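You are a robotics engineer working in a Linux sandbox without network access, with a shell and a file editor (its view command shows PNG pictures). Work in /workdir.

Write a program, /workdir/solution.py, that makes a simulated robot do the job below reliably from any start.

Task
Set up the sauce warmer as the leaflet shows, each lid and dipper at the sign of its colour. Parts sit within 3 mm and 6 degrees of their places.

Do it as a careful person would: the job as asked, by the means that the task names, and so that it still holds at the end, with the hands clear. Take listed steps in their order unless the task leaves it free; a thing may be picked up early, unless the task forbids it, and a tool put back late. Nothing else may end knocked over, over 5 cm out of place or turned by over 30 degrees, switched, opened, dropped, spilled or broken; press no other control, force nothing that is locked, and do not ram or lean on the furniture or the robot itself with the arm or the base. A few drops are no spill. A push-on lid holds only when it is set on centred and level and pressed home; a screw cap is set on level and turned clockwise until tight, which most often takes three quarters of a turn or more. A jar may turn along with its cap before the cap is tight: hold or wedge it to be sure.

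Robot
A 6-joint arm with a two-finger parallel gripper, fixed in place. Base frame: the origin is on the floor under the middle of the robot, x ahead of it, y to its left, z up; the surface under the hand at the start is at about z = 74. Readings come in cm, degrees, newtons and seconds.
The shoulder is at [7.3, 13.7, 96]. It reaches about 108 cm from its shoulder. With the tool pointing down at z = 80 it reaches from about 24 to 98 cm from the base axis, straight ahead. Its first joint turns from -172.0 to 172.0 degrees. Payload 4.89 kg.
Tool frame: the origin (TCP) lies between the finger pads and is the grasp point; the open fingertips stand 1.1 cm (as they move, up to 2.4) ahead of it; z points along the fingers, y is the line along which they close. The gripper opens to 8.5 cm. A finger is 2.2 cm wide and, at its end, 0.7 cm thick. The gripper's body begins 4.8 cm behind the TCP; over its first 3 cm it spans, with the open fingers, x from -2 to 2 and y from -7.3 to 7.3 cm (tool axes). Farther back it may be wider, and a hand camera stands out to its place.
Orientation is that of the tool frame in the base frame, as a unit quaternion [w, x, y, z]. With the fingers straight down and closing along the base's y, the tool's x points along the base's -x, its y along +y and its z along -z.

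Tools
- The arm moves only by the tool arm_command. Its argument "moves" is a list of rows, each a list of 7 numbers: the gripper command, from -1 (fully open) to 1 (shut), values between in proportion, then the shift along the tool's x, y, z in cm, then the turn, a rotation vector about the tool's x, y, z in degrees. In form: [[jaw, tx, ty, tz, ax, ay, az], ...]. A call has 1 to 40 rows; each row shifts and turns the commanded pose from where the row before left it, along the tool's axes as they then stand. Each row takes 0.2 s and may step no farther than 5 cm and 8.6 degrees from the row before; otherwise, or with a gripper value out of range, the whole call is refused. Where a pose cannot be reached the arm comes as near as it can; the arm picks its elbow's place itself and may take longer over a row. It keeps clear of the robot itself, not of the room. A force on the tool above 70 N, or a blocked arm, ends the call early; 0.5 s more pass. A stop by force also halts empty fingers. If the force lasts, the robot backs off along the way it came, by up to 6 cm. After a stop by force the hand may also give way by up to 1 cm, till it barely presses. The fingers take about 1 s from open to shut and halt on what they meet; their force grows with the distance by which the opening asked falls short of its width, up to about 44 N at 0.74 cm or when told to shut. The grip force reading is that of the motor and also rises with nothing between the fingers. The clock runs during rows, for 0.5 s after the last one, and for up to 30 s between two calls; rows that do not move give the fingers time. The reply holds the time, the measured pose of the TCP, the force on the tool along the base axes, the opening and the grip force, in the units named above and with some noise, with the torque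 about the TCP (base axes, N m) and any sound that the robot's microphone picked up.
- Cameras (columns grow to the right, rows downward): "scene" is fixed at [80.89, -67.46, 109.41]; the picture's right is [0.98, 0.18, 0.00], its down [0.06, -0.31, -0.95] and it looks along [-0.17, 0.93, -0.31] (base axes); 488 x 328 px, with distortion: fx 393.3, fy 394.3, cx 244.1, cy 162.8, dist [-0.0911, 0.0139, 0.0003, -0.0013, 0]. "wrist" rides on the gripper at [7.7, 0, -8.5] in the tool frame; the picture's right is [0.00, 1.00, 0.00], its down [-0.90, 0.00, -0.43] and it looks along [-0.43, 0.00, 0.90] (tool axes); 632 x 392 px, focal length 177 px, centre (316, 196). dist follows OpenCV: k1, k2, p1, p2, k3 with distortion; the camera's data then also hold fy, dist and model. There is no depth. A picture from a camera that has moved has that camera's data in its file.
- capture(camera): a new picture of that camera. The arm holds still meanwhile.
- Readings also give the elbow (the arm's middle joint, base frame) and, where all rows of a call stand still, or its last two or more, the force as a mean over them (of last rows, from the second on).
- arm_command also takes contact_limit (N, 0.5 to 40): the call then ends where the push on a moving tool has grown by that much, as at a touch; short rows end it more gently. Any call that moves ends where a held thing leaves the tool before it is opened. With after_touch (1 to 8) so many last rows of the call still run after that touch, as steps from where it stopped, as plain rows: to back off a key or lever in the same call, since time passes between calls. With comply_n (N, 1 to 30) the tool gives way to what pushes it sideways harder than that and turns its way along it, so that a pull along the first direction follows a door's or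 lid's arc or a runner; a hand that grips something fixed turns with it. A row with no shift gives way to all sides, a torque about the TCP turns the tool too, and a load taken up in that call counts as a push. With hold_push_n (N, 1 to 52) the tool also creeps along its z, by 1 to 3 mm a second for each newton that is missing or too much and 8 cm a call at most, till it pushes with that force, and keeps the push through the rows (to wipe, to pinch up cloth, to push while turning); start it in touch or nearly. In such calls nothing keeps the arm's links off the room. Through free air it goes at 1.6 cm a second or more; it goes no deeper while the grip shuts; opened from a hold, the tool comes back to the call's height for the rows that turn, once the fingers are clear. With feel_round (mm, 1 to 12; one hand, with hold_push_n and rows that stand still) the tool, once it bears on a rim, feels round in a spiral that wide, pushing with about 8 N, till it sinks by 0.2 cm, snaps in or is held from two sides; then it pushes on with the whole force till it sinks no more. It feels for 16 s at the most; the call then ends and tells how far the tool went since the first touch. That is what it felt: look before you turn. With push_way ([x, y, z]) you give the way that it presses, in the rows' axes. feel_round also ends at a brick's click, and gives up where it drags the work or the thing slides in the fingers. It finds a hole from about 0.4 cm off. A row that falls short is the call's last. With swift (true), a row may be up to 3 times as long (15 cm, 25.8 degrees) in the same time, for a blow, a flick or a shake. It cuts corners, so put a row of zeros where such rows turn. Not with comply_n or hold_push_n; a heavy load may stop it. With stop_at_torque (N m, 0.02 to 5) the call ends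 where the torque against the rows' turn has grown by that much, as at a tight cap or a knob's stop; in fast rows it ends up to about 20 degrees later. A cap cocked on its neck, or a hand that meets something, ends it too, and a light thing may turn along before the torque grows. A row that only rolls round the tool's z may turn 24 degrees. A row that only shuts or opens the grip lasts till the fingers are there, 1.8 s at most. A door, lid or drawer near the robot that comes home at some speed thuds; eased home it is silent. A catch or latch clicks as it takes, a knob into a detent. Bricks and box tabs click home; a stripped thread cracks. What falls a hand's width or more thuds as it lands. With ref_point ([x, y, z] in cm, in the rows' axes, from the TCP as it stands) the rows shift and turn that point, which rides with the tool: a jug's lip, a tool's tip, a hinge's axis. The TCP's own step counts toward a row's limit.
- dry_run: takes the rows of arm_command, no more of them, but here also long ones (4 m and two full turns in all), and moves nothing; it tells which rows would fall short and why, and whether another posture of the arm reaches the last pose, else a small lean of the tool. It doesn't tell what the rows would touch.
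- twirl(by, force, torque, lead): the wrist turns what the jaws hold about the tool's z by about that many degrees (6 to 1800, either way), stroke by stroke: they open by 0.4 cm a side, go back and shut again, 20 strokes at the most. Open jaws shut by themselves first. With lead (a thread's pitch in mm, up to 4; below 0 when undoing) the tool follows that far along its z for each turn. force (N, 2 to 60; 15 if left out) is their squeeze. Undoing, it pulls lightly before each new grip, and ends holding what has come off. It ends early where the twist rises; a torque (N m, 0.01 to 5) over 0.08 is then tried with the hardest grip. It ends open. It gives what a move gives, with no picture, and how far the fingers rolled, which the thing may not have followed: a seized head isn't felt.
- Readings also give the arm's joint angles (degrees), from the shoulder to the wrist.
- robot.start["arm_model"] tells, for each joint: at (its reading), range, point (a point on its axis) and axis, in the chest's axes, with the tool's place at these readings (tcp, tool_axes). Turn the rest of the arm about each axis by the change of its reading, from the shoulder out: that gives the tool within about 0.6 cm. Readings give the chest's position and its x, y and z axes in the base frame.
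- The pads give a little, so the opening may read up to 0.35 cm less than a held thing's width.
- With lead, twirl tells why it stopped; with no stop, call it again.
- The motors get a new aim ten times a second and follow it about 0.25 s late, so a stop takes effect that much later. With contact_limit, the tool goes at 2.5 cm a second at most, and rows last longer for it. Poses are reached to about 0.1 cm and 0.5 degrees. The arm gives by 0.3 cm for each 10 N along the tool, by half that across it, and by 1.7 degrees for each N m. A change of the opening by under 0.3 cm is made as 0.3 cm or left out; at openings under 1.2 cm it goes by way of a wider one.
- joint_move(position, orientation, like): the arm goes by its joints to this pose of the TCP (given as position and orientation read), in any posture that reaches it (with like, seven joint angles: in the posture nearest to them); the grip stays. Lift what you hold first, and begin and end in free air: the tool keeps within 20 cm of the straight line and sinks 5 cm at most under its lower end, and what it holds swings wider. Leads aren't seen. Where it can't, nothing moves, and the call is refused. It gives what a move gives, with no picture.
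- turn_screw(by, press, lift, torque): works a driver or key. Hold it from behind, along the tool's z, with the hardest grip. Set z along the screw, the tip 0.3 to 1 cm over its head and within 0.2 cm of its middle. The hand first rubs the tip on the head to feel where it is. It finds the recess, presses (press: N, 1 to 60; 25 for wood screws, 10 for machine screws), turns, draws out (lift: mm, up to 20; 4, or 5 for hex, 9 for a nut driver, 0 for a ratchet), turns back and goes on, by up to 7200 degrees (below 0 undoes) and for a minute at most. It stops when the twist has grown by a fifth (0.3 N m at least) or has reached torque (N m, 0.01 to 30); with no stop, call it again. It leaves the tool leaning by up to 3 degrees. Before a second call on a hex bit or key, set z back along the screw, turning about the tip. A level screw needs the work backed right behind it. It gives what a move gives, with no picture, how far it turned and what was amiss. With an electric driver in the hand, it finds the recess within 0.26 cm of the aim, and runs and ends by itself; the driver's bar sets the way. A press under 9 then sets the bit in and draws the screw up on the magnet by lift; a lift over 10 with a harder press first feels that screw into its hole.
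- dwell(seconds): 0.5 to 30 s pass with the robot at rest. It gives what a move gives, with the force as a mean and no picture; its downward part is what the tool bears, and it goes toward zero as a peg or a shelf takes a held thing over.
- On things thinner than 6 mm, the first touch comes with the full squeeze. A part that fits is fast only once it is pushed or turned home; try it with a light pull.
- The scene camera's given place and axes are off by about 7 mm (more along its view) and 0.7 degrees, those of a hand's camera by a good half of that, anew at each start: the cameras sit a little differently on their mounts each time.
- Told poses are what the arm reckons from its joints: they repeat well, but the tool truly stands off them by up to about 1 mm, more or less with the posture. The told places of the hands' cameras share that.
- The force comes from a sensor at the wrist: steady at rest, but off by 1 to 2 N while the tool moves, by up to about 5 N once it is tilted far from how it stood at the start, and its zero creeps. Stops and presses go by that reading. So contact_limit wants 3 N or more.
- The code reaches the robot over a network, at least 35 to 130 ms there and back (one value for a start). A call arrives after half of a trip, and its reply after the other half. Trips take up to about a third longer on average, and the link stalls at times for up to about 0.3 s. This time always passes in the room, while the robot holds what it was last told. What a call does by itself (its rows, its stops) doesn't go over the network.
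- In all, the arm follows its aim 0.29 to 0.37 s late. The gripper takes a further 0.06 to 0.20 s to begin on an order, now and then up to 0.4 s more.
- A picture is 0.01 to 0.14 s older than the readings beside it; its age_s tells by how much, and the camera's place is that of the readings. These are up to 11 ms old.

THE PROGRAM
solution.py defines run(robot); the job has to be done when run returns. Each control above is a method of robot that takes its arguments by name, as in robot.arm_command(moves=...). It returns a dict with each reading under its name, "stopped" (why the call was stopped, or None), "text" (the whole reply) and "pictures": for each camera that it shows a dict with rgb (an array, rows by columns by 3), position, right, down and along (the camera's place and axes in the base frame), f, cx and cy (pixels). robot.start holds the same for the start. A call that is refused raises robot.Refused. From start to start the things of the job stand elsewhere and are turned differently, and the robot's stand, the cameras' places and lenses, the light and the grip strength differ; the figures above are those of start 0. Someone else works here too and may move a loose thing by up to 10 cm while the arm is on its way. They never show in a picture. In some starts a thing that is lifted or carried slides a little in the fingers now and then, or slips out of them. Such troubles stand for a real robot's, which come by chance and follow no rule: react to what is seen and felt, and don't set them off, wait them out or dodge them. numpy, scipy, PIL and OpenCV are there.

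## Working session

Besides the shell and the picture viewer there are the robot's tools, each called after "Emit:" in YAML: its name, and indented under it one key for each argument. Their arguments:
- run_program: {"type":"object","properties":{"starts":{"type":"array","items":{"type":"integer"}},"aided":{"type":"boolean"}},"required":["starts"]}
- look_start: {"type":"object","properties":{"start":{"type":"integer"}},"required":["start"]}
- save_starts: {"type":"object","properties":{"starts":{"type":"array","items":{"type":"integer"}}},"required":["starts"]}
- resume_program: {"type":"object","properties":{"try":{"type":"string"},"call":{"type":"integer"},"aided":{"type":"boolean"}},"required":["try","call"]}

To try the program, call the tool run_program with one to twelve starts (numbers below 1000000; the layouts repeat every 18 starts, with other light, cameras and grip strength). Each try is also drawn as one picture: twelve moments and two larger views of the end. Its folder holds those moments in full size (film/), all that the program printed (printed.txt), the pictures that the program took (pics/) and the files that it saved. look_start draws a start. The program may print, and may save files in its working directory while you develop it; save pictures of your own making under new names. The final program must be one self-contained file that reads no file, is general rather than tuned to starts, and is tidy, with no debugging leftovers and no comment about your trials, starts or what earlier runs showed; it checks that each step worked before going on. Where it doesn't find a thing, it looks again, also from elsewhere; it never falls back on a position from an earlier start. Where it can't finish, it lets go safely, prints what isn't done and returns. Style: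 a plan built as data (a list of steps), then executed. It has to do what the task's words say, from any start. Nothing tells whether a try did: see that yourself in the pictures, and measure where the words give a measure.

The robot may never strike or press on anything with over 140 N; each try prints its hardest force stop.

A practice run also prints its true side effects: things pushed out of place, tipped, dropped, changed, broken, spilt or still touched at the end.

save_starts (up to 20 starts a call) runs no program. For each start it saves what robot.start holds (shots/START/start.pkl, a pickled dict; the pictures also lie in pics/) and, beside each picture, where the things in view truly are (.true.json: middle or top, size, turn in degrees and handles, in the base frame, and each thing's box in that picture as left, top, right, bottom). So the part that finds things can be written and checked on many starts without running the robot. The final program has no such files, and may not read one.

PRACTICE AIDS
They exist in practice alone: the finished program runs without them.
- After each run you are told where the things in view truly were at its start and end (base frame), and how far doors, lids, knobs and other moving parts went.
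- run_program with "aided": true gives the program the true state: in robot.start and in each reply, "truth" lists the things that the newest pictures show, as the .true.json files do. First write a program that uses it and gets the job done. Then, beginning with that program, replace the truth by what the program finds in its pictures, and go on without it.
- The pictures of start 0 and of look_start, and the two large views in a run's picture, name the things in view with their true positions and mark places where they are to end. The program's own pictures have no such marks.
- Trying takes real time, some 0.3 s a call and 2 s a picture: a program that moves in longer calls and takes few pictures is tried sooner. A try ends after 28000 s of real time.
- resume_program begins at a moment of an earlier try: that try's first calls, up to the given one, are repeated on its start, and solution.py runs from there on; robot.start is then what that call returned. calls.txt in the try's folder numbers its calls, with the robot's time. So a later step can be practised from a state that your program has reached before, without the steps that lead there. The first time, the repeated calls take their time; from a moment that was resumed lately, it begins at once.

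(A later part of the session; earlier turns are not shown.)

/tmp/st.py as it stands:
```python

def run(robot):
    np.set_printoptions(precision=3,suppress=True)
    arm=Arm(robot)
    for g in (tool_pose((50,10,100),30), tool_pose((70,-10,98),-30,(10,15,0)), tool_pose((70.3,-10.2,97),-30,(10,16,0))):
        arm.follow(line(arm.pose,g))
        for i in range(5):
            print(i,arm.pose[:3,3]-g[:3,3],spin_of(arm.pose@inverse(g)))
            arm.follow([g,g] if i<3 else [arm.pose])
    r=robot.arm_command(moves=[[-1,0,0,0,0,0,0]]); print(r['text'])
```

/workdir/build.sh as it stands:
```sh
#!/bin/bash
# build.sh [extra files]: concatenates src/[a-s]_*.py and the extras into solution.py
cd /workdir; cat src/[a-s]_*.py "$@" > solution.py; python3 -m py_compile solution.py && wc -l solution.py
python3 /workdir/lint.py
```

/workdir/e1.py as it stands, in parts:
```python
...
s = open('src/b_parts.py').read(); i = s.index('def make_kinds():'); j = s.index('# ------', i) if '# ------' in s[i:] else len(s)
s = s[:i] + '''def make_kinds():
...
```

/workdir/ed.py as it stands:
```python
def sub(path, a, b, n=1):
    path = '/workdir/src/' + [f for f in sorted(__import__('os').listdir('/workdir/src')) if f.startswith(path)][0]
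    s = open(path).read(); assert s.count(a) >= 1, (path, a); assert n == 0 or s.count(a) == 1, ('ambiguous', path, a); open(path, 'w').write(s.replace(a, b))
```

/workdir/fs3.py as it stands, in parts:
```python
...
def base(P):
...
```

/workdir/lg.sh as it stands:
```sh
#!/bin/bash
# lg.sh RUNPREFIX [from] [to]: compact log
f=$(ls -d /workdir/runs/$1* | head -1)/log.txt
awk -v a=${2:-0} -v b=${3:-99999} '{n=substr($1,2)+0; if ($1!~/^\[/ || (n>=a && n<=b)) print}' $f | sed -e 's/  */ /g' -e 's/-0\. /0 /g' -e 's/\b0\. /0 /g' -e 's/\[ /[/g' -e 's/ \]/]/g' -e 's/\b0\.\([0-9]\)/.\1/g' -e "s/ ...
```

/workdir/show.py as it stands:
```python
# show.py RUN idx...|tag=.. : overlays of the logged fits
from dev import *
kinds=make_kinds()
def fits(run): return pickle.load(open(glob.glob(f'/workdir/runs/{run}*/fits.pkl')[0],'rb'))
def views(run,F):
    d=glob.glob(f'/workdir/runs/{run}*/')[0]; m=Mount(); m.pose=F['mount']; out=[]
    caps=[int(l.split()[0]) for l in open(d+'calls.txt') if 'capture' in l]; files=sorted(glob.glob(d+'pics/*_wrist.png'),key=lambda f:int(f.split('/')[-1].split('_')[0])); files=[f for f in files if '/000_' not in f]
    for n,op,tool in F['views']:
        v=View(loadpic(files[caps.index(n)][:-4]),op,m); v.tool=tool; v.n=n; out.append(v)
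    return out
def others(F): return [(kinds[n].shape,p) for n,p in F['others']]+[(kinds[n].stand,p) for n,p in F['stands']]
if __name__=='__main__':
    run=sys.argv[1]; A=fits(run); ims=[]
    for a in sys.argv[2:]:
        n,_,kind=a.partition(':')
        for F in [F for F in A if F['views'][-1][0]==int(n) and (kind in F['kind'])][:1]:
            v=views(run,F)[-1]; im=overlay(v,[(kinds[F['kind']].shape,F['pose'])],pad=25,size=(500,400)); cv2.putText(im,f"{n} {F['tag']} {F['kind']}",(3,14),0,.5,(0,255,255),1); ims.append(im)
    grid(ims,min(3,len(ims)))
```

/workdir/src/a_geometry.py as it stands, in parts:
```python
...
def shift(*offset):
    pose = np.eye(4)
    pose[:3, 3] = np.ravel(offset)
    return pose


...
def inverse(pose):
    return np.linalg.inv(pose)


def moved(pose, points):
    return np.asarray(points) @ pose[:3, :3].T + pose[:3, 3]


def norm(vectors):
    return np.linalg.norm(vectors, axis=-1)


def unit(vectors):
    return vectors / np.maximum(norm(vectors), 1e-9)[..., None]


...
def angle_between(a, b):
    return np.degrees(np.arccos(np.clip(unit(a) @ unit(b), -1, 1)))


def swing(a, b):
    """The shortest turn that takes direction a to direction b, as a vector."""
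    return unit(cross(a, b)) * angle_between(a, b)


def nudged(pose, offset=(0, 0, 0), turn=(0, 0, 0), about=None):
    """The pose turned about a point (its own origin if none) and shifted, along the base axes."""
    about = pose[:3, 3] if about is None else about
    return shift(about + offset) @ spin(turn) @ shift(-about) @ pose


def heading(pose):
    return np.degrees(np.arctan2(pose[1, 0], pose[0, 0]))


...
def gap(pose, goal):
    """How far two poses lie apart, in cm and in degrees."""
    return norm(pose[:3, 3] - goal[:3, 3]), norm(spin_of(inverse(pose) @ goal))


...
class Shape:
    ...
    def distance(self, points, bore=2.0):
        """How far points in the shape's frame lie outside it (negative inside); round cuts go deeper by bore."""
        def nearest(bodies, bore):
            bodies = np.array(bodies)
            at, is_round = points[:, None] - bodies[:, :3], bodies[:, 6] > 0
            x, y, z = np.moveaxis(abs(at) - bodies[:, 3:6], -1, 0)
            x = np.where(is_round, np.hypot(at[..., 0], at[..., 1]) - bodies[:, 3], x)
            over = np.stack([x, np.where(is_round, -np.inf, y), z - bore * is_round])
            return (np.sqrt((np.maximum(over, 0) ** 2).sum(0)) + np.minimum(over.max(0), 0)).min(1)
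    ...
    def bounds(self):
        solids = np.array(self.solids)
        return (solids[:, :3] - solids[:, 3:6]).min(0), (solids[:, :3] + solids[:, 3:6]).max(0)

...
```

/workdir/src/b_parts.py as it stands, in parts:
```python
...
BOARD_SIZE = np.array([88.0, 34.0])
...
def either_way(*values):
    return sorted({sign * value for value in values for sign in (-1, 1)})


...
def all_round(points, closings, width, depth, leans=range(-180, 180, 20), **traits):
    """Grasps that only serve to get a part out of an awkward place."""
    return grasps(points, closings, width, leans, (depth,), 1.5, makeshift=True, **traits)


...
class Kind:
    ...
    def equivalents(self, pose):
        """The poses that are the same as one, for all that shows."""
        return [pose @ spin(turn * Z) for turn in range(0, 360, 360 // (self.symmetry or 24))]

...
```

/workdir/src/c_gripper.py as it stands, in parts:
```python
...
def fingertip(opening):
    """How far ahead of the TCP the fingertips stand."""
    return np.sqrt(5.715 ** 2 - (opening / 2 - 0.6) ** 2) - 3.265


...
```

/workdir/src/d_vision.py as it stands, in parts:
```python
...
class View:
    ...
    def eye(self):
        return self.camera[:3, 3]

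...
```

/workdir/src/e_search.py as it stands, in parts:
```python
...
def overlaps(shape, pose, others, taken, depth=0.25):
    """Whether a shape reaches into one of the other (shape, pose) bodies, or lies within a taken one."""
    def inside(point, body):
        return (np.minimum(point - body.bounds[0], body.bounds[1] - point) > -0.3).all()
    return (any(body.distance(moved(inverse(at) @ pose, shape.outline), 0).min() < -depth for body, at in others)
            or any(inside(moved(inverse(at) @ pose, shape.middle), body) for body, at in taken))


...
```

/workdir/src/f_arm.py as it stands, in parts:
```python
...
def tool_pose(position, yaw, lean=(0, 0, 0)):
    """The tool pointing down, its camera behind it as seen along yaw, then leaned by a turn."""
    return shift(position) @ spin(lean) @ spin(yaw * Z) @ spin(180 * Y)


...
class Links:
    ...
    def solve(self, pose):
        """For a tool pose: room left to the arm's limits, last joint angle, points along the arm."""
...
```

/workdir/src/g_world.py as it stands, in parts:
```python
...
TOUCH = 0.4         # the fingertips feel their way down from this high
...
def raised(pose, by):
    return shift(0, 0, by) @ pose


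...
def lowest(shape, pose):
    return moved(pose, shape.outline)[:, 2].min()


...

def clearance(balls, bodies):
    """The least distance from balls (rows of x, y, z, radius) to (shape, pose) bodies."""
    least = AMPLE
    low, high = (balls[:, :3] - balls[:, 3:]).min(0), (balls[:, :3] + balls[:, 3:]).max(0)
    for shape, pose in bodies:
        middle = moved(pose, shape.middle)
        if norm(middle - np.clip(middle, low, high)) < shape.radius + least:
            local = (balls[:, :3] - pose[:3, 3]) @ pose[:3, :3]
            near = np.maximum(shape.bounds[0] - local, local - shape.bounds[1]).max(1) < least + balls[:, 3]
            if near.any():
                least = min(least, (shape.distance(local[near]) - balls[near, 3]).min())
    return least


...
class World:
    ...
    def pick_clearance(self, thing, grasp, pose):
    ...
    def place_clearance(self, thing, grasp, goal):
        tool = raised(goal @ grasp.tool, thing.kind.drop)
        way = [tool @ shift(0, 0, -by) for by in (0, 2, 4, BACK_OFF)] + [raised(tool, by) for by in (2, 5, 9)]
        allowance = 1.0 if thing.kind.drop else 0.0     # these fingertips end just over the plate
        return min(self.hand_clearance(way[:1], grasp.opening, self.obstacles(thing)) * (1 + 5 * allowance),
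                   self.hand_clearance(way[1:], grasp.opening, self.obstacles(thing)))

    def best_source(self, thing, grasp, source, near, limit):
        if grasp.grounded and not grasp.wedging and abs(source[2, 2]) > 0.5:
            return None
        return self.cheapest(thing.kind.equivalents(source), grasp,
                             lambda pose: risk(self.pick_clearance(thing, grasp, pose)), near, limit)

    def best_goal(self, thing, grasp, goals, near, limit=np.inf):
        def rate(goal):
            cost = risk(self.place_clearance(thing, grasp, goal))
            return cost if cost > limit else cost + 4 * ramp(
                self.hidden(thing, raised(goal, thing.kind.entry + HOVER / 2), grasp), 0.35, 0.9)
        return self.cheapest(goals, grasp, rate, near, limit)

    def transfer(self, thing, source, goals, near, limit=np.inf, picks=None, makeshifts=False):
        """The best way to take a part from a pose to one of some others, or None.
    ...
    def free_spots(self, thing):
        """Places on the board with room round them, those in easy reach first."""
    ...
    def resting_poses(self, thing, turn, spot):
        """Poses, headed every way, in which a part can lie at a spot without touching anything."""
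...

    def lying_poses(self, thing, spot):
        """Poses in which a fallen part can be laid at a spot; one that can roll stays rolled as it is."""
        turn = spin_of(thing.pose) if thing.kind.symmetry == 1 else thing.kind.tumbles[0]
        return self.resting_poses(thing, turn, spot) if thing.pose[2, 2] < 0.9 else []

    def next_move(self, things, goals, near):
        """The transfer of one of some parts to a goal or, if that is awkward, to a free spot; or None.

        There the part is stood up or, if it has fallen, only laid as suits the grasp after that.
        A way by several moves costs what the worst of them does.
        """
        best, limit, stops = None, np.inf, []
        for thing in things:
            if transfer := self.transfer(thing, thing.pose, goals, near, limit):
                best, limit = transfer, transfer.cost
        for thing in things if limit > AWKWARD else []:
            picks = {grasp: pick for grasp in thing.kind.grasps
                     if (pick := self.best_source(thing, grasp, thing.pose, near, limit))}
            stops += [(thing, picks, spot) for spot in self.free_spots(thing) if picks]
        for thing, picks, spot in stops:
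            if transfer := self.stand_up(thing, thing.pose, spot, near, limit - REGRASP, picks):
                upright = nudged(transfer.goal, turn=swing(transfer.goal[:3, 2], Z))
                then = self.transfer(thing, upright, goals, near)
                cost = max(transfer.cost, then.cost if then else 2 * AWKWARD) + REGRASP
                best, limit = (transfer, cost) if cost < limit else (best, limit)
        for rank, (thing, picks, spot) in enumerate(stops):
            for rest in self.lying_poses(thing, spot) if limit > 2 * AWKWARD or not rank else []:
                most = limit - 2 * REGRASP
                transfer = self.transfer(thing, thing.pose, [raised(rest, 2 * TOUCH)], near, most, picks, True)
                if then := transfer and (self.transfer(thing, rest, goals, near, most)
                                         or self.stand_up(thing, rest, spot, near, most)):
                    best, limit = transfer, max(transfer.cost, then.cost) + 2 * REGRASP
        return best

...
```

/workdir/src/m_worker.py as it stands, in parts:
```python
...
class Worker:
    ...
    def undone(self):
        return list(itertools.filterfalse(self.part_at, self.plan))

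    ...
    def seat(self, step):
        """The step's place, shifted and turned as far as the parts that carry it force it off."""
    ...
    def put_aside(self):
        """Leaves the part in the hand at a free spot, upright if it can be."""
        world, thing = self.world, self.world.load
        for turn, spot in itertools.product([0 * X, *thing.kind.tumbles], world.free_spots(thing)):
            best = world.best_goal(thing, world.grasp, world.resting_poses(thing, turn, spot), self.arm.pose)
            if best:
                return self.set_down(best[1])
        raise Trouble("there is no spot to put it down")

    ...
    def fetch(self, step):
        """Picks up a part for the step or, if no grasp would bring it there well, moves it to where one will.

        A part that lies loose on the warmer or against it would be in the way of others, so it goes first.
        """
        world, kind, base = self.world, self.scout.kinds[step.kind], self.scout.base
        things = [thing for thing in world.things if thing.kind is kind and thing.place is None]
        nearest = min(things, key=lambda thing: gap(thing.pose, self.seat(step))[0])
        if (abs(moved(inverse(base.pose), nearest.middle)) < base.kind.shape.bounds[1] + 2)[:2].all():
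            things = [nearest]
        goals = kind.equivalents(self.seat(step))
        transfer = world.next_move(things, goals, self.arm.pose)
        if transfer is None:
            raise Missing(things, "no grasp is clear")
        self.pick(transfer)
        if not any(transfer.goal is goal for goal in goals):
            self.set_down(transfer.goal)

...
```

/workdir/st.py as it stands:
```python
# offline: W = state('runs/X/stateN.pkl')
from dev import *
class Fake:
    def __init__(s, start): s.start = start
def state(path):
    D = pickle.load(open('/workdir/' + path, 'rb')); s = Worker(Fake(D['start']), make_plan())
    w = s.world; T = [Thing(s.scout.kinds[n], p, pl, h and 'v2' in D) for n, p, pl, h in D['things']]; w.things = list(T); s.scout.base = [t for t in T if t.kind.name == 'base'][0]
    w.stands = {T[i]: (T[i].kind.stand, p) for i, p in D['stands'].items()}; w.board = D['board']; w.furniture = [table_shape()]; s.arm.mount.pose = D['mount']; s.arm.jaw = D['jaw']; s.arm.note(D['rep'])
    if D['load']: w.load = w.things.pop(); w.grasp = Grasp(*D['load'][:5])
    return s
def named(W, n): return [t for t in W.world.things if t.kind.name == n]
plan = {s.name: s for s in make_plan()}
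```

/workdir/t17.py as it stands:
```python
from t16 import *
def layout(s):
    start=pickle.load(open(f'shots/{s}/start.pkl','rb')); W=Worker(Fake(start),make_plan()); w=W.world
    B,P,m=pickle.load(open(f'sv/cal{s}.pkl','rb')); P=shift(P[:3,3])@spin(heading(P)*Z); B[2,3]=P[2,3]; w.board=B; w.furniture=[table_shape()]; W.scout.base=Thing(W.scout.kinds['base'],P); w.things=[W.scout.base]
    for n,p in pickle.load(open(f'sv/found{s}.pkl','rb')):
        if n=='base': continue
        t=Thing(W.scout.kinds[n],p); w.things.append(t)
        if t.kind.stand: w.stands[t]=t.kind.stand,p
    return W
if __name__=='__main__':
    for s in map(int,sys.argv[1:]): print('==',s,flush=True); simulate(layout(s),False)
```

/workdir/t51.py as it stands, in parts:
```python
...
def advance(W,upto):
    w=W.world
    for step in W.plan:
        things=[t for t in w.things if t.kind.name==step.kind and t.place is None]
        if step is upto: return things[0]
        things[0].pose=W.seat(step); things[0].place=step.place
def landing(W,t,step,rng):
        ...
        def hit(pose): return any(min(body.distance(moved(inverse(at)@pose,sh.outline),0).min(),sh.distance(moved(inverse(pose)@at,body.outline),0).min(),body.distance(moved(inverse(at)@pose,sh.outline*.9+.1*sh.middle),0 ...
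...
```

Emit:
run_program:
  starts: [2,10]
  aided: true

```text
start 2: the program ran to its end; ended at 785 s after 334 calls; force stops 0; side effects: none; picture: runs/041_start2/film.png
truly, at the start (base frame, cm): warmer base middle [61.6, 30.1, 77.0], turned -55.0 degrees; warming candle middle [44.1, 26.1, 76.1], turned -144.0 degrees; sauce pot middle [17.0, 44.3, 77.6], turned 23.0 degrees; yellow knob lid middle [85.8, -2.3, 76.6], turned -45.0 degrees; yellow dipper middle [89.4, 13.2, 82.0], turned 146.0 degrees; yellow dhal sign middle [70.0, -4.2, 77.2], turned -45.0 degrees; warming candle middle [46.1, 11.5, 75.7], turned 106.0 degrees; sauce pot middle [23.2, 55.0, 77.2], turned -45.0 degrees; green knob lid middle [97.2, 3.1, 76.6], turned -104.0 degrees; green dipper middle [79.8, 2.6, 82.0], turned -151.0 degrees; green chutney sign middle [73.9, -0.4, 77.2], turned -45.0 degrees; warming candle middle [65.6, -8.3, 75.7], turned 162.0 degrees; sauce pot middle [42.2, 62.6, 77.6], turned -165.0 degrees; red knob lid middle [79.3, -15.6, 76.6], turned 62.0 degrees; red dipper middle [80.2, 10.8, 82.0], turned -137.0 degrees; red sambal sign middle [63.6, 2.1, 77.2], turned -45.0 degrees
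truly, at the end (base frame, cm): warmer base middle [61.6, 30.1, 77.0], turned -55.0 degrees; warming candle middle [44.1, 26.1, 76.1], turned -144.0 degrees; sauce pot middle [17.0, 44.3, 77.6], turned 23.0 degrees; yellow knob lid middle [85.8, -2.3, 76.6], turned -45.0 degrees; yellow dipper middle [89.4, 13.2, 82.0], turned 146.0 degrees; yellow dhal sign middle [70.0, -4.2, 77.2], turned -45.0 degrees; warming candle middle [46.1, 11.5, 75.7], turned 106.0 degrees; sauce pot middle [23.2, 55.0, 77.2], turned -45.0 degrees; green knob lid middle [97.2, 3.1, 76.6], turned -104.0 degrees; green dipper middle [79.8, 2.6, 82.0], turned -151.0 degrees; green chutney sign middle [73.9, -0.4, 77.2], turned -45.0 degrees; warming candle middle [65.6, -8.3, 75.7], turned 162.0 degrees; sauce pot middle [42.2, 62.6, 77.6], turned -165.0 degrees; red knob lid middle [79.3, -15.6, 76.6], turned 62.0 degrees; red dipper middle [80.2, 10.8, 82.0], turned -137.0 degrees; red sambal sign middle [63.6, 2.1, 77.2], turned -45.0 degrees
left panel: the arm was stopped on its way: test drop
left panel: the arm was stopped on its way: test drop
right panel: the arm was stopped on its way: test drop
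right panel: the arm was stopped on its way: test drop
the warmer is set up

start 10: the program ran to its end; ended at 563 s after 237 calls; force stops 0; side effects: none; picture: runs/041_start10/film.png
truly, at the start (base frame, cm): warmer base middle [45.5, -23.5, 77.0], turned -90.0 degrees; warming candle middle [31.7, -23.4, 76.1], turned -169.0 degrees; sauce pot middle [26.4, 17.0, 77.6], turned 127.0 degrees; yellow knob lid middle [42.3, -64.2, 76.6], turned 163.0 degrees; yellow dipper middle [55.9, -48.6, 82.0], turned 25.0 degrees; yellow dhal sign middle [26.5, -52.5, 77.2], turned -90.0 degrees; warming candle middle [20.9, -7.3, 75.8], turned 125.0 degrees; sauce pot middle [39.5, 17.0, 77.6], turned 51.0 degrees; green knob lid middle [56.7, -58.8, 76.5], turned -164.0 degrees; green dipper middle [36.3, -50.0, 82.0], turned 51.0 degrees; green chutney sign middle [32.0, -52.5, 77.2], turned -90.0 degrees; warming candle middle [30.9, -13.3, 76.1], turned -96.0 degrees; sauce pot middle [52.8, 19.1, 77.6], turned 100.0 degrees; red knob lid middle [22.3, -63.3, 76.6], turned 150.0 degrees; red dipper middle [45.4, -52.5, 82.0], turned -90.0 degrees; red sambal sign middle [26.5, -43.5, 77.2], turned -90.0 degrees
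truly, at the end (base frame, cm): warmer base middle [45.5, -23.5, 77.0], turned -90.0 degrees; warming candle middle [31.7, -23.4, 76.1], turned -169.0 degrees; sauce pot middle [26.4, 17.0, 77.6], turned 127.0 degrees; yellow knob lid middle [42.3, -64.2, 76.6], turned 163.0 degrees; yellow dipper middle [55.9, -48.6, 82.0], turned 25.0 degrees; yellow dhal sign middle [26.5, -52.5, 77.2], turned -90.0 degrees; warming candle middle [20.9, -7.3, 75.8], turned 125.0 degrees; sauce pot middle [39.5, 17.0, 77.6], turned 51.0 degrees; green knob lid middle [56.7, -58.8, 76.5], turned -164.0 degrees; green dipper middle [36.3, -50.0, 82.0], turned 51.0 degrees; green chutney sign middle [32.0, -52.5, 77.2], turned -90.0 degrees; warming candle middle [30.9, -13.3, 76.1], turned -96.0 degrees; sauce pot middle [52.8, 19.1, 77.6], turned 100.0 degrees; red knob lid middle [22.3, -63.3, 76.6], turned 150.0 degrees; red dipper middle [45.4, -52.5, 82.0], turned -90.0 degrees; red sambal sign middle [26.5, -43.5, 77.2], turned -90.0 degrees
left panel: the arm was stopped on its way: test drop
left panel: the arm was stopped on its way: test drop
right panel: no grasp is clear
right panel: no grasp is clear
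the warmer is set up
```

```bash
cd /workdir; ./lg.sh 041_start2 | grep -v "  hold\|refit" | cut -c1-160; echo; ./lg.sh 041_start10 | grep -v "  hold\|refit"| cut -c1-160
```

```text
[51] board [58.35 25.15 75.2] -45.0 mount [.05 .02 -.04] [.2 .23 -.09] base [61.69 30.17 75.2] [0 0 -0.]
[51] left panel: pick at [20.9 -2. 4.6] tilt 0 cost .3 w0.5 lean 0/0 clr 3.0/3.0 hid .0
[59] hold w0.47 e0.27 c1.0 s0.7 [.07 0 0] [0 .4 0] 
[61] INJECT left panel [4.4 2.3 15.9]
[62] TROUBLE the arm was stopped on its way: test drop [4.4 2.3 15.9]
[76] search panel 3 [] 1s
[76] search panel 30 ['e0.76 c1.0 s2.1', 'e0.51 c1.0 s0.4', 'e0.50 c1.0 s1.0', 'e0.46 c1.0 s0.5'] 75s
[76] cands ['e0.76 c1.0 s2.1 [6. -1.2 3.2] t88', 'e0.50 c1.0 s1.0 [-14.2 7.5 4.4] t94', 'e0.51 c1.0 s0.4 [7. 22.5 3.7] t98']
[85] cands ['e0.73 c1.0 s1.6 [6. -1.2 3.1] t88']
[85] examine panel True e0.73 c1.0 s1.6 [.03 -.01 -.01] [.1 0 -.7] 
[85] found again panel [4.5 2.3 11.6] -> [6. -1.2 3.1] tilt 88
[104] left panel: pick at [6. -1.2 3.1] tilt 88 cost 4.6 w3.96 lean 53/35 clr 1.3/3.0 hid .0
[116] SLID w4.00 e0.63 c1.0 s0.4 [-.23 -.01 -.62] [-.1 .3 .1] 
[118] INJECT left panel [-13.2 6.9 15.4]
[119] TROUBLE the arm was stopped on its way: test drop [-13.2 6.9 15.4]
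[133] search panel 3 [] 2s
[133] search panel 30 ['e0.47 c1.0 s1.3', 'e0.47 c1.0 s0.6', 'e0.46 c1.0 s0.6', 'e0.41 c1.0 s1.0'] 79s
[133] cands ['e0.47 c1.0 s1.3 [-15.1 8. 6.6] t167', 'e0.46 c1.0 s0.6 [3.7 22.2 4.2] t23', 'e0.41 c1.0 s1.0 [4.3 22.9 4.3] t97']
[142] search panel 3 [] 1s
[142] search panel 30 ['e0.70 c1.0 s1.1'] 53s
[142] cands ['e0.70 c1.0 s1.1 [-15. 8.1 7.3] t13', 'e0.55 c1.0 s1.1 [-15.1 7.9 6.3] t167']
[142] examine panel True e0.70 c1.0 s1.1 [.02 -.01 -.69] [1. 178. -.8] 
[142] found again panel [-15.1 7.3 10.6] -> [-15. 8.1 7.3] tilt 13
[161] left panel: pick at [-15. 8.1 7.3] tilt 13 cost 2.3 w0.5 lean 43/30 clr 3.0/3.0 hid .0
[169] hold w0.47 e0.36 c1.0 s0.4 [-.05 0 -.02] [0 -.4 0] 
[172] hold w0.47 e0.33 c1.0 s0.4 [0 0 0.] [0 0 0.] 
[174] hold w0.47 e0.36 c1.0 s0.4 [0 0 0.] [0 0 0.] 
[175] home True [0 .03 .06] stopped
[178] SITS panel True [-.06 -.01 0] [.1 -.2 .3] 
[178] right panel: pick at [20.9 10.8 4.6] tilt 0 cost .1 w0.5 lean 0/0 clr 2.6/3.0 hid .0
[188] SLID w0.47 e0.37 c1.0 s0.7 [.01 0 .9] [0 .3 0] 
[190] INJECT right panel [14.5 4.6 17.3]
[191] TROUBLE the arm was stopped on its way: test drop [14.5 4.6 17.3]
[205] search panel 3 [] 2s
[205] search panel 30 ['e0.72 c1.0 s1.9', 'e0.54 c1.0 s0.8', 'e0.47 c1.0 s0.5', 'e0.43 c1.0 s0.5'] 76s
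[205] cands ['e0.72 c1.0 s1.9 [15.6 7. 3.] t51', 'e0.43 c1.0 s0.5 [12. 22.6 4.5] t88']
[214] search panel 3 [] 2s
[214] cands ['e0.71 c1.0 s1.6 [15.7 7. 3.] t51']
[214] examine panel True e0.71 c1.0 s1.6 [0 -.02 -.01] [-.1 -.2 .1] 
[214] found again panel [14.5 4.6 12.1] -> [15.7 7. 3.] tilt 51
[233] SITS panel True [.01 -.02 0] [0 0 .1] 
[233] right panel: pick at [15.7 7. 3.] tilt 51 cost 7.0 w0.5 lean 53/15 clr .2/3.0 hid .0
[242] hold w0.47 e0.17 c1.0 s0.3 [-.01 0 0] [0 0 -0.] 
[244] INJECT right panel [12.8 5.7 15.]
[245] TROUBLE the arm was stopped on its way: test drop [12.8 5.7 15.]
[259] search panel 3 [] 1s
[259] search panel 30 ['e0.55 c1.0 s0.6', 'e0.51 c1.0 s1.0', 'e0.48 c1.0 s0.3', 'e0.44 c1.0 s0.3'] 77s
[259] cands ['e0.51 c1.0 s1.0 [13.4 5.8 4.3] t12']
[268] search panel 3 [] 1s
[268] cands ['e0.64 c1.0 s1.3 [13.7 5.7 4.4] t17']
[268] examine panel True e0.64 c1.0 s1.3 [-.36 .02 .02] [1.1 4.7 .7] 
[268] found again panel [13.1 3.3 11.6] -> [13.7 5.7 4.4] tilt 17
[287] SITS panel True [.03 -.02 -.01] [.1 .2 .1] 
[287] right panel: pick at [13.7 5.7 4.4] tilt 17 cost 2.0 w0.5 lean 34/30 clr 1.6/3.0 hid .0
[295] hold w0.47 e0.46 c1.0 s0.6 [.04 0 -.02] [0 .3 0] 
[298] hold w0.47 e0.25 c1.0 s0.6 [0 0 0.] [0 0 -0.] 
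[300] hold w0.47 e0.46 c1.0 s0.6 [0 0 0.] [0 0 -0.] 
[302] home False [.06 -.04 1.83] stopped
[304] hold w0.47 e0.34 c1.0 s0.6 [0 0 0.] [0 0 0.] 
[306] hold w0.47 e0.41 c1.0 s0.6 [0 0 0.] [0 0 -0.] 
[308] home False [.01 -.07 1.87] stopped
[309] CMD {'hold_push_n': 8, 'feel_round': 3} None | ['the tool went since the first touch: [-.11, .03, -.04]']
[310] hold w0.61 e0.24 c1.0 s0.5 [0 0 0.] [0 0 0.] 
[310] home True [.17 -.17 -.02] no stop
[313] SITS panel True [.02 -.01 0] [.2 .9 .4] 
[332] SITS panel True [.03 -.03 0] [-.1 .1 .1] 
[332] SITS panel True [0 -.08 0] [.1 -.1 -.1] 
[334] END 1047s real, cpu 467s, clock 785.1

[7] DRY would fall short: row 11, 12, 13, 14, 15 (row 11: the arm would meet the robot's body; short by 4.2 
[8] DRY would fall short: row 14, 15, 16, 17, 18 (row 14: the arm would meet the robot's body; short by 1.9 
[9] DRY would fall short: row 12, 13, 14, 15, 16 (row 12: the arm would meet the robot's body; short by 4.2 
[10] DRY would fall short: row 14, 15, 16, 17, 18 (row 14: the arm would meet the robot's body; short by 2.5 
[11] DRY would fall short: row 13, 14, 15, 16, 17 (row 13: the arm would meet the robot's body; short by 4.2 
[12] DRY would fall short: row 15, 16, 17, 18, 19 (row 15: the arm would meet the robot's body; short by 1.5 
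[13] DRY would fall short: row 14, 15, 16, 17, 18 (row 14: the arm would meet the robot's body; short by 3.4 
[14] DRY would fall short: row 17, 18, 19, 20, 21 (row 17: the arm would meet the robot's body; short by 1.0 
[60] board [39.07 -23.52 75.21] -90.0 mount [.25 .12 .18] [.07 .05 .02] base [45.56 -23.52 75.21] [0 0 0.]
[60] left panel: pick at [20.8 10.8 4.6] tilt 0 cost .3 w0.5 lean 0/0 clr 1.8/3.0 hid .0
[68] hold w0.48 e0.31 c1.0 s0.6 [-.06 0 0] [0 0 -0.] 
[70] INJECT left panel [-7.6 6.5 15.9]
[71] TROUBLE the arm was stopped on its way: test drop [-7.6 6.5 15.9]
[85] search panel 3 [] 1s
[85] search panel 30 ['e0.78 c1.0 s2.0', 'e0.66 c1.0 s0.4', 'e0.64 c1.0 s0.6', 'e0.59 c1.0 s0.5'] 73s
[85] cands ['e0.78 c1.0 s2.0 [-7.4 6.3 3.] t81', 'e0.64 c1.0 s0.6 [2. -2.5 6.4] t170', 'e0.59 c1.0 s0.5 [3.6 20.8 3.1] t140']
[94] cands ['e0.73 c1.0 s1.6 [-7.4 6.3 3.] t82']
[94] examine panel True e0.73 c1.0 s1.6 [-.01 -.01 0] [.3 -.2 -.5] 
[94] found again panel [-7.6 6.5 11.6] -> [-7.4 6.3 3.] tilt 82
[113] left panel: pick at [-7.4 6.3 3.] tilt 82 cost 4.9 w3.96 lean 37/45 clr 1.0/3.0 hid .0
[125] SLID w4.00 e0.77 c1.0 s0.4 [.25 0 -.48] [.5 2. .8] 
[127] INJECT left panel [-11.8 5.4 15.3]
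[128] TROUBLE the arm was stopped on its way: test drop [-11.8 5.4 15.3]
[142] search panel 3 [] 2s
[142] search panel 30 ['e0.73 c1.0 s1.7', 'e0.46 c1.0 s0.3', 'e0.41 c1.0 s0.8', 'e0.39 c1.0 s0.8'] 77s
[142] cands ['e0.73 c1.0 s1.7 [-17.3 9.7 2.6] t121']
[151] cands ['e0.78 c1.0 s1.5 [-17.3 9.7 2.6] t122']
[151] examine panel True e0.78 c1.0 s1.5 [0 -.01 -.04] [0 -.6 -.5] 
[151] found again panel [-13.9 5.4 10.5] -> [-17.3 9.7 2.6] tilt 122
[170] left panel: pick at [20.8 -2. 4.6] tilt 0 cost 1.5 w0.5 lean 0/0 clr 2.1/2.6 hid .2
[178] hold w0.48 e0.53 c1.0 s0.7 [-.02 0 -.01] [0 .2 0] 
[183] no slide after all
[183] hold w0.48 e0.31 c1.0 s0.7 [0 0 0.] [0 0 0.] 
[187] SLID w0.48 e0.29 c1.0 s0.7 [.05 0 .07] [0 -.1 0] 
[192] home True [-.01 -.01 -.05] stopped
[195] SITS panel True [.03 -.04 0] [.3 -.2 .2] 
[195] TROUBLE no grasp is clear [-14. 2.6 15.8]
[207] search panel 3 [] 2s
[207] search panel 30 ['e0.80 c1.0 s1.6', 'e0.50 c1.0 s0.3', 'e0.47 c1.0 s0.4', 'e0.45 c1.0 s1.0'] 78s
[207] cands ['e0.80 c1.0 s1.6 [-18.4 9.9 2.3] t118', 'e0.52 c1.0 s1.7 [-17.3 9.8 2.8] t117', 'e0.45 c1.0 s1.0 [-.4 20.9 3.4] t150']
[216] cands ['e0.76 c1.0 s1.2 [-18.4 9.8 2.3] t118']
[216] examine panel True e0.76 c1.0 s1.2 [.03 -.01 -.05] [-.1 .3 -.6] 
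[216] found again panel [-17.3 9.7 2.6] -> [-18.4 9.8 2.3] tilt 118
[216] QUIT right panel no grasp is clear
[235] SITS panel True [.03 .02 -.04] [.4 -.4 0] 
[237] END 748s real, cpu 346s, clock 563.3
```

```bash
cd /workdir; cat pic.py | head; cat t50.py; cat t51.py; python3 show.py 041_start10 151:panel 216:panel; ls runs/041_start10/
```

```text
# pic.py RUN cols scale call...: montage of the wrist pictures taken at these calls
import sys,glob,cv2,numpy as np
d=glob.glob(f'/workdir/runs/{sys.argv[1]}*/')[0]; cols,s=int(sys.argv[2]),float(sys.argv[3])
caps=[int(l.split()[0]) for l in open(d+'calls.txt') if 'capture' in l]; files=sorted((f for f in glob.glob(d+'pics/*_wrist.png') if '/000_' not in f),key=lambda f:int(f.split('/')[-1].split('_')[0])); caps=caps[-len(files):]
ims=[]
for n in map(int,sys.argv[4:]):
    i=int(np.argmin(abs(np.array(caps)-n))); im=cv2.resize((255*(cv2.imread(files[i])/255.)**.8).astype(np.uint8),None,fx=s,fy=s,interpolation=cv2.INTER_AREA if s<1 else cv2.INTER_CUBIC); cv2.putText(im,str(caps[i]),(3,14),0,.5,(0,255,255),1); ims.append(im)
while len(ims)%cols: ims.append(ims[0]*0)
cv2.imwrite('/workdir/v/a.png',np.vstack([np.hstack(ims[i:i+cols]) for i in range(0,len(ims),cols)]))
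from st import *
W=state(sys.argv[1]); w=W.world; t=named(W,sys.argv[2])[0]; B=inverse(w.board)
print('pose in board',(B@t.pose)[:3,3],'z axis',(B@t.pose)[:3,2],'y axis',(B@t.pose)[:3,1],'robot',(B@np.eye(4))[:3,3],'base',(B@W.scout.base.pose)[:3,3])
lf=named(W,'leaflet')[0]; print('leaflet',(B@lf.pose)[:3,3],heading(B@lf.pose))
R=[]
for g in t.kind.grasps:
    tool=t.pose@g.tool; lean=angle_between(tool[:3,2],-Z)
    if lean<70:
        room=w.links.solve(tool)[0]; R.append((w.pick_clearance(t,g,t.pose),room,lean,g.width))
R=np.array(R); print(len(R)); print(R[np.argsort(-R[:,0])[:8]])
# t51.py KINDWORD N layouts...: share of random landing poses near the carry path for which next_move finds nothing
from t17 import *
import os
def advance(W,upto):
    w=W.world
    for step in W.plan:
        things=[t for t in w.things if t.kind.name==step.kind and t.place is None]
        if step is upto: return things[0]
        things[0].pose=W.seat(step); things[0].place=step.place
def landing(W,t,step,rng):
    w=W.world; sh=t.kind.shape; a,b=t.middle,moved(W.seat(step),sh.middle); others=w.bodies(t)
    for _ in range(200):
        p=a+(b-a)*rng.uniform(.3,1)+rng.normal(0,4,3); turns=list(t.kind.tumbles)+([0*X] if t.kind.symmetry==0 else []); turn=turns[rng.integers(len(turns))]
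        pose=spin(rng.uniform(0,360)*Z)@spin(turn); pose=shift((p-moved(pose,sh.middle))*(1,1,0))@pose; pose=raised(pose,w.board[2,3]-2-lowest(sh,pose))
        def hit(pose): return any(min(body.distance(moved(inverse(at)@pose,sh.outline),0).min(),sh.distance(moved(inverse(pose)@at,body.outline),0).min(),body.distance(moved(inverse(at)@pose,sh.outline*.9+.1*sh.middle),0).min())<-.02 for body,at in others+[(table_shape(),w.board)] if norm(moved(at,body.middle)-pose[:3,3])<body.radius+20)
        for k in range(0,50):
            if not hit(raised(pose,.1*k+1)): break
        z=lowest(sh,raised(pose,.1*k+1))-w.board[2,3]
        if z<.15 or 1.7<z<1.95: return raised(pose,.1*k+1)
if __name__=='__main__':
  word,N=sys.argv[1],int(sys.argv[2]); out=[]
  for s in map(int,sys.argv[3:]):
    rng=np.random.default_rng(s)
    for i in range(N):
        W=layout(s); steps=[x for x in W.plan if word in x.kind]; step=steps[rng.integers(len(steps))]; t=advance(W,step); w=W.world
        t.pose=landing(W,t,step,rng); t0=time.time(); goals=t.kind.equivalents(W.seat(step)); near=tool_pose(t.middle+25*Z,heading(w.board)+90); line_=f"{s}.{i} {moved(inverse(w.board),t.middle).round(1)} t{angle_between(t.pose[:3,2],Z):.0f}:"
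        for k in range(4):
            T=w.next_move([t],goals,near)
            if T is None: line_+=' STUCK'; break
            line_+=f" w{T.grasp.width} c{T.cost:.1f} t{angle_between(T.goal[:3,2],Z):.0f};"
            if any(T.goal is g for g in goals): break
            P=T.goal if T.goal[2,2]<.5 else nudged(T.goal,turn=swing(T.goal[:3,2],Z)); t.pose=raised(P,w.board[2,3]-lowest(t.kind.shape,P)); near=T.goal@T.grasp.tool
        else: line_+=' LOOP'
        out.append(line_); 
        if 'STUCK' in line_ or 'LOOP' in line_ or time.time()-t0>60 or os.environ.get('V'): print(line_,f'{time.time()-t0:.0f}s',flush=True)
  print(word,len(out),'stuck',sum('STUCK' in l or 'LOOP' in l for l in out),'moves',np.mean([l.count(';') for l in out]).round(1))
calls.txt
film
film.png
fits.pkl
log.txt
pics
printed.txt
solution.py
state113.pkl
state128.pkl
state170.pkl
state195.pkl
state216.pkl
state60.pkl
state71.pkl
```

View /workdir/v/a.png

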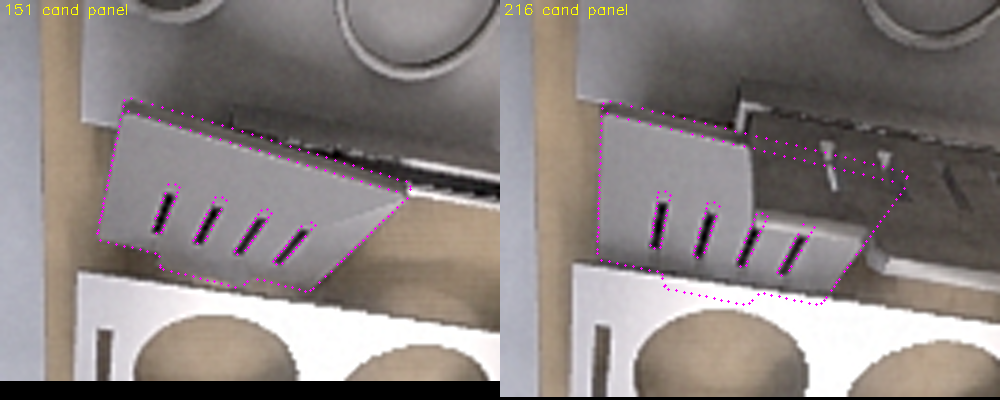

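```bash
cd /workdir; cat > t56.py <<'EOF'
# t56.py STATE KIND: clearances of all grasps on the loose, tilted part of that kind, and the move planned
from st import *
W=state(sys.argv[1]); w=W.world; t=min((t for t in named(W,sys.argv[2]) if t.place is None),key=lambda t:t.pose[2,2]); B=inverse(w.board)
print('middle',moved(B,t.middle),'z axis',(B@t.pose)[:3,2],'y axis',(B@t.pose)[:3,1],'robot',(B@np.eye(4))[:3,3],'base',(B@W.scout.base.pose)[:3,3],'grasps',len(t.kind.grasps))
R=[]
for g in t.kind.grasps:
  for P in t.kind.equivalents(t.pose):
    tool=P@g.tool; lean=angle_between(tool[:3,2],-Z)
    if lean<80:
        room=w.links.solve(tool)[0]; R.append((w.pick_clearance(t,g,P),room,lean,g.width,g.grounded,*(g.tool@shift(0,0,fingertip(g.width)))[:3,3]))
R=np.array(R); print(len(R)); print(R[np.argsort(-R[:,0])[:int(sys.argv[3]) if len(sys.argv)>3 else 6]])
step=[s for s in W.undone() if s.kind==t.kind.name][0]; t0=time.time(); T=w.next_move([t],t.kind.equivalents(W.seat(step)),W.arm.pose)
print(T and (T.cost,T.grasp.width,T.grasp.makeshift,angle_between(T.goal[:3,2],Z)),f'{time.time()-t0:.0f}s')
EOF
python3 t56.py runs/041_start10/state170.pkl panel
cat > e5.py <<'EOF'
from ed import sub
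sub('b_', '''             + all_round([(0, y, 4.0) for y in either_way(3.3)], both_z, 7.98, 0.3, (0, 180), grounded=True)
             + all_round([(0, 0, 4.2)], both_x, 0.5, -2.8, range(-180, 180, 30)),
''', '''             + all_round([(0, y, 4.0) for y in either_way(3.3)], both_z, 7.98, 0.3, (0, 180), grounded=True)
             + all_round([(0, y, 4.0) for y in either_way(3.3)], both_z, 7.98, 0.3, range(-180, 180, 30))
             + all_round([(0, y, z) for y in (-3.2, 0, 3.2) for z in (1.2, 4, 6.8)], both_x, 0.5, 0,
                         range(-180, 180, 30)),
''')
EOF
python3 e5.py; python3 t56.py runs/041_start10/state170.pkl panel;  python3 t56.py runs/041_start10/state216.pkl panel
```

```text
middle [-17.25   9.71   2.6 ] z axis [-0.84  0.14 -0.53] y axis [0.13 0.99 0.05] robot [-23.65 -39.08 -75.16] base [ 0.01  6.49 -0.  ] grasps 94
36
[[-0.12  7.73 57.95  0.5   0.    0.   -0.    1.4 ]
 [-0.12  7.73 57.95  0.5   0.    0.   -0.    1.4 ]
 [-0.12  7.73 57.95  0.5   0.    0.    0.    1.4 ]
 [-0.12  7.73 57.95  0.5   0.    0.    0.    1.4 ]
 [-0.12  9.33 32.24  7.98  1.    0.3   3.3   4.  ]
 [-0.12  9.33 32.24  7.98  1.   -0.3  -3.3   4.  ]]
None 1s
middle [-17.25   9.71   2.6 ] z axis [-0.84  0.14 -0.53] y axis [0.13 0.99 0.05] robot [-23.65 -39.08 -75.16] base [ 0.01  6.49 -0.  ] grasps 334
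236
[[ 0.31  7.11 57.95  0.5   0.    0.   -3.2   1.2 ]
 [ 0.31  7.11 57.95  0.5   0.    0.   -3.2   1.2 ]
 [ 0.31  7.11 57.95  0.5   0.    0.    3.2   1.2 ]
 [ 0.31  7.11 57.95  0.5   0.    0.    3.2   1.2 ]
 [-0.08 13.16 60.85  0.5   0.    0.   -3.2   1.2 ]
 [-0.08 13.16 60.85  0.5   0.    0.    3.2   1.2 ]]
None 2s
middle [-18.36   9.84   2.3 ] z axis [-0.88  0.05 -0.47] y axis [0.06 1.   0.  ] robot [-23.65 -39.08 -75.16] base [0.03 6.51 0.  ] grasps 334
236
[[-0.19 10.72 28.    7.98  0.    0.3  -3.3   4.  ]
 [-0.19 10.72 28.    7.98  0.   -0.3   3.3   4.  ]
 [-0.22 10.92 40.1   7.98  0.   -0.26  3.15  4.  ]
 [-0.22 10.92 40.1   7.98  0.    0.26 -3.15  4.  ]
 [-0.24 10.74 28.    7.98  1.    0.3   3.3   4.  ]
 [-0.24 10.74 28.    7.98  1.   -0.3  -3.3   4.  ]]
None 3s
```

```bash
cd /workdir; cat > e5.py <<'EOF'
from ed import sub
sub('g_', '''def clearance(balls, bodies):''', '''def tipped(shape, rest, grasp):
    """The pose from which a part sinks into a rest: just over it and, if the hand would lie too flat, tipped up."""
    lean = swing((rest @ grasp.tool)[:3, 2], -Z)
    turn = unit(lean) * min(norm(lean) - 45, 50) * (norm(lean) > 65)
    pose = nudged(rest, turn=turn, about=moved(rest, shape.middle))
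    return raised(pose, lowest(shape, rest) + 2 * TOUCH - lowest(shape, pose))


def clearance(balls, bodies):''')
sub('g_', '''    def lying_poses(self, thing, spot):''', '''    def lay_down(self, thing, rest, near, limit, picks):
        """The best transfer that leaves a part lying in a rest, or None."""
        best = None
        for grasp, pick in picks.items():
            goal = tipped(thing.kind.shape, rest, grasp)
            if transfer := self.transfer(thing, thing.pose, [goal], near, limit, {grasp: pick}, makeshifts=True):
                best, limit = transfer, transfer.cost
        return best

    def lying_poses(self, thing, spot):''')
sub('g_', "transfer = self.transfer(thing, thing.pose, [raised(rest, 2 * TOUCH)], near, most, picks, True)", "transfer = self.lay_down(thing, rest, near, most, picks)")
sub('m_', '''            best = world.best_goal(thing, world.grasp, world.resting_poses(thing, turn, spot), self.arm.pose)
            if best:
''', '''            goals = [tipped(thing.kind.shape, rest, world.grasp) for rest in world.resting_poses(thing, turn, spot)]
            if best := world.best_goal(thing, world.grasp, goals, self.arm.pose):
''')
sub('m_', '''        nearest = min(things, key=lambda thing: gap(thing.pose, self.seat(step))[0])
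        if (abs(moved(inverse(base.pose), nearest.middle)) < base.kind.shape.bounds[1] + 2)[:2].all():
            things = [nearest]
''', '''        things = [thing for thing in things
                  if overlaps(kind.shape, thing.pose, [(base.kind.shape, base.pose)], [], depth=-0.6)][:1] or things
''')
EOF
python3 e5.py; python3 t56.py runs/041_start10/state170.pkl panel 1; timeout 500 python3 t51.py panel 6 0 3 7 10
```

```text
middle [-17.25   9.71   2.6 ] z axis [-0.84  0.14 -0.53] y axis [0.13 0.99 0.05] robot [-23.65 -39.08 -75.16] base [ 0.01  6.49 -0.  ] grasps 334
236
[[ 0.31  7.11 57.95  0.5   0.    0.   -3.2   1.2 ]]
(np.float64(8.119198406218057), 0.5, True, np.float64(135.00000000000003)) 4s
0.0 [-3.4 12.9  2.1] t90: STUCK 2s
0.1 [-6.3 11.3  2.1] t90: STUCK 2s
0.2 [13.9 -8.1  2. ] t90: STUCK 2s
0.3 [ 1.6 10.   2. ] t90: STUCK 1s
0.5 [14.7 15.8  0.1] t90: STUCK 2s
3.5 [19.9  6.   2. ] t90: STUCK 2s
panel 24 stuck 6 moves 1.2
```

```bash
cd /workdir; ./build.sh; grep -c "def tipped" src/g_world.py; python3 - <<'EOF'
s=open('t51.py').read()
s=s.replace("""        for k in range(0,50):
            if not hit(raised(pose,.1*k+1)): break
""","""        for k in range(60,-2,-1):
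            if hit(raised(pose,.1*k+.9)): break
""").replace("if z<.15 or 1.7<z<1.95:","if z<.15 or 1.7<z<1.95 or 'panel' in t.kind.name and z<3.1 and abs(moved(inverse(W.scout.base.pose),moved(pose,sh.middle))[:2]).__lt__((12,7)).all():")
open('t51.py','w').write(s)
EOF
timeout 550 python3 t51.py panel 6 0 3 7 10
```

```text
2127 solution.py
long lines: []
1
0.2 [14.4 -5.2  2. ] t90: STUCK 3s
0.4 [16.3 -2.4  2. ] t90: STUCK 2s
0.5 [16.4 -2.4  2. ] t90: STUCK 2s
3.0 [19.5  4.3  2. ] t90: STUCK 2s
3.3 [16. 17.  2.] t90: STUCK 2s
panel 24 stuck 5 moves 1.4
```

```bash
cd /workdir; cat > t57.py <<'EOF'
# t57.py KIND layout.index: why a landing of t51 is stuck
from t51 import *
word=sys.argv[1]
for a in sys.argv[2:]:
    s,n=map(int,a.split('.')); rng=np.random.default_rng(s)
    for i in range(n+1):
        W=layout(s); steps=[x for x in W.plan if word in x.kind]; step=steps[rng.integers(len(steps))]; t=advance(W,step); w=W.world; t.pose=landing(W,t,step,rng)
    B=inverse(w.board); print(a,moved(B,t.middle),'z',(B@t.pose)[:3,2],'near',[(u.kind.name,round(float(t.kind.shape.distance(moved(inverse(t.pose)@u.pose,u.kind.shape.outline)).min()),1)) for u in w.things if u is not t and t.kind.shape.distance(moved(inverse(t.pose)@u.pose,u.kind.shape.outline)).min()<4])
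    R=[]
    for g in t.kind.grasps:
      for P in t.kind.equivalents(t.pose)[::2 if t.kind.symmetry==0 else 1]:
        tool=P@g.tool; lean=angle_between(tool[:3,2],-Z)
        if lean<70: R.append((w.pick_clearance(t,g,P),w.links.solve(tool)[0],lean,g.width,g.grounded))
    R=np.array(R); print(R[np.argsort(-R[:,0])[:3]])
EOF
python3 t57.py panel 0.2 0.4 3.0 3.3
```

```text
0.2 [14.41 -5.16  2.02] z [-0.94  0.33  0.  ] near [('base', -0.0), ('red sign', 1.4)]
[[ 0.54 20.    0.    7.98  1.  ]
 [ 0.54  6.39  0.    7.98  1.  ]
 [ 0.54  6.39  0.    7.98  1.  ]]
0.4 [16.29 -2.37  2.02] z [-1.    0.08  0.  ] near [('base', -0.0)]
[[ 0.54 20.    0.    7.98  1.  ]
 [ 0.54 11.13  0.    7.98  1.  ]
 [ 0.54 11.13  0.    7.98  1.  ]]
3.0 [19.49  4.31  2.04] z [-1.   -0.03 -0.  ] near [('base', -0.0), ('candle', 3.7), ('red dipper', 2.7), ('green dipper', 1.2)]
[[-0.04  6.09 30.    7.98  0.  ]
 [-0.04  6.09 30.    7.98  0.  ]
 [-0.04  6.09 30.    7.98  0.  ]]
3.3 [16.02 17.    2.04] z [0.76 0.65 0.  ] near [('base', -0.0), ('leaflet', 0.3), ('yellow dipper', 0.5)]
[[ 0.11 10.77  0.    7.98  1.  ]
 [ 0.11 10.77  0.    7.98  1.  ]
 [ 0.11 10.77  0.    7.98  1.  ]]
```

```bash
cd /workdir; cat >> t57.py <<'EOF'
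    goals=t.kind.equivalents(W.seat(step)); near=tool_pose(t.middle+25*Z,heading(w.board)+90)
    picks={g:p for g in t.kind.grasps if (p:=w.best_source(t,g,t.pose,near,np.inf))}; print(step.name,'picks',[(g.width,round(p[0],1)) for g,p in picks.items()])
    for spot in w.free_spots(t):
        rests=w.lying_poses(t,spot); print(' spot',(B@spot)[:2,3],len(rests),[(bool(w.lay_down(t,r,near,np.inf,picks)),bool(w.transfer(t,r,goals,near))) for r in rests[::3]])
    print(' rearing at goal',[round(w.place_clearance(t,g,G),2) for g in t.kind.grasps if g.rearing for G in goals])
EOF
python3 t57.py panel 0.2 0.4
```

```text
0.2 [14.41 -5.16  2.02] z [-0.94  0.33  0.  ] near [('base', -0.0), ('red sign', 1.4)]
[[ 0.54 20.    0.    7.98  1.  ]
 [ 0.54  6.39  0.    7.98  1.  ]
 [ 0.54  6.39  0.    7.98  1.  ]]
left panel picks [(7.98, np.float64(1.7)), (7.98, np.float64(2.1)), (7.98, np.float64(1.7)), (7.98, np.float64(2.1)), (7.98, np.float64(4.0)), (7.98, np.float64(4.4)), (7.98, np.float64(4.0)), (7.98, np.float64(4.4))]
 spot [-12. -12.] 0 []
 spot [  9. -12.] 0 []
 spot [-36.  -8.] 0 []
 spot [ 36. -10.] 0 []
 rearing at goal [np.float64(1.21), 3.0, np.float64(1.24), 3.0, np.float64(2.24), 3.0, 3.0, 3.0, 3.0, 3.0, 3.0, np.float64(1.73), 3.0, np.float64(1.21), 3.0, np.float64(1.24), 3.0, np.float64(2.24), 3.0, 3.0, 3.0, 3.0, np.float64(1.73), 3.0]
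0.4 [16.29 -2.37  2.02] z [-1.    0.08  0.  ] near [('base', -0.0)]
[[ 0.54 20.    0.    7.98  1.  ]
 [ 0.54 11.13  0.    7.98  1.  ]
 [ 0.54 11.13  0.    7.98  1.  ]]
left panel picks [(7.98, np.float64(1.7)), (7.98, np.float64(2.1)), (7.98, np.float64(1.7)), (7.98, np.float64(2.1)), (7.98, np.float64(4.0)), (7.98, np.float64(4.4)), (7.98, np.float64(4.0)), (7.98, np.float64(4.4))]
 spot [-12. -12.] 0 []
 spot [  9. -12.] 0 []
 spot [-36.  -8.] 0 []
 spot [ 36. -10.] 0 []
 rearing at goal [np.float64(1.21), 3.0, np.float64(1.24), 3.0, np.float64(2.24), 3.0, 3.0, 3.0, 3.0, 3.0, 3.0, np.float64(1.73), 3.0, np.float64(1.21), 3.0, np.float64(1.24), 3.0, np.float64(2.24), 3.0, 3.0, 3.0, 3.0, np.float64(1.73), 3.0]
```

```bash
cd /workdir; python3 - <<'EOF'
from ed import sub
sub('g_', "[:, :2]) < BOARD_SIZE / 2 - 1).all()]", "[:, :2]) < BOARD_SIZE / 2 + 1).all()]")
EOF
python3 t57.py panel 0.2 | tail -6; timeout 500 python3 t51.py panel 6 0 3 7 10
```

```text
left panel picks [(7.98, np.float64(1.7)), (7.98, np.float64(2.1)), (7.98, np.float64(1.7)), (7.98, np.float64(2.1)), (7.98, np.float64(4.0)), (7.98, np.float64(4.4)), (7.98, np.float64(4.0)), (7.98, np.float64(4.4))]
 spot [-12. -12.] 4 [(True, True), (True, True)]
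 spot [  9. -12.] 0 []
 spot [-36.  -8.] 0 []
 spot [ 36. -10.] 0 []
 rearing at goal [np.float64(1.21), 3.0, np.float64(1.24), 3.0, np.float64(2.24), 3.0, 3.0, 3.0, 3.0, 3.0, 3.0, np.float64(1.73), 3.0, np.float64(1.21), 3.0, np.float64(1.24), 3.0, np.float64(2.24), 3.0, 3.0, 3.0, 3.0, np.float64(1.73), 3.0]
3.0 [19.5  4.3  2. ] t90: STUCK 2s
3.3 [16. 17.  2.] t90: STUCK 1s
panel 24 stuck 2 moves 1.7
```

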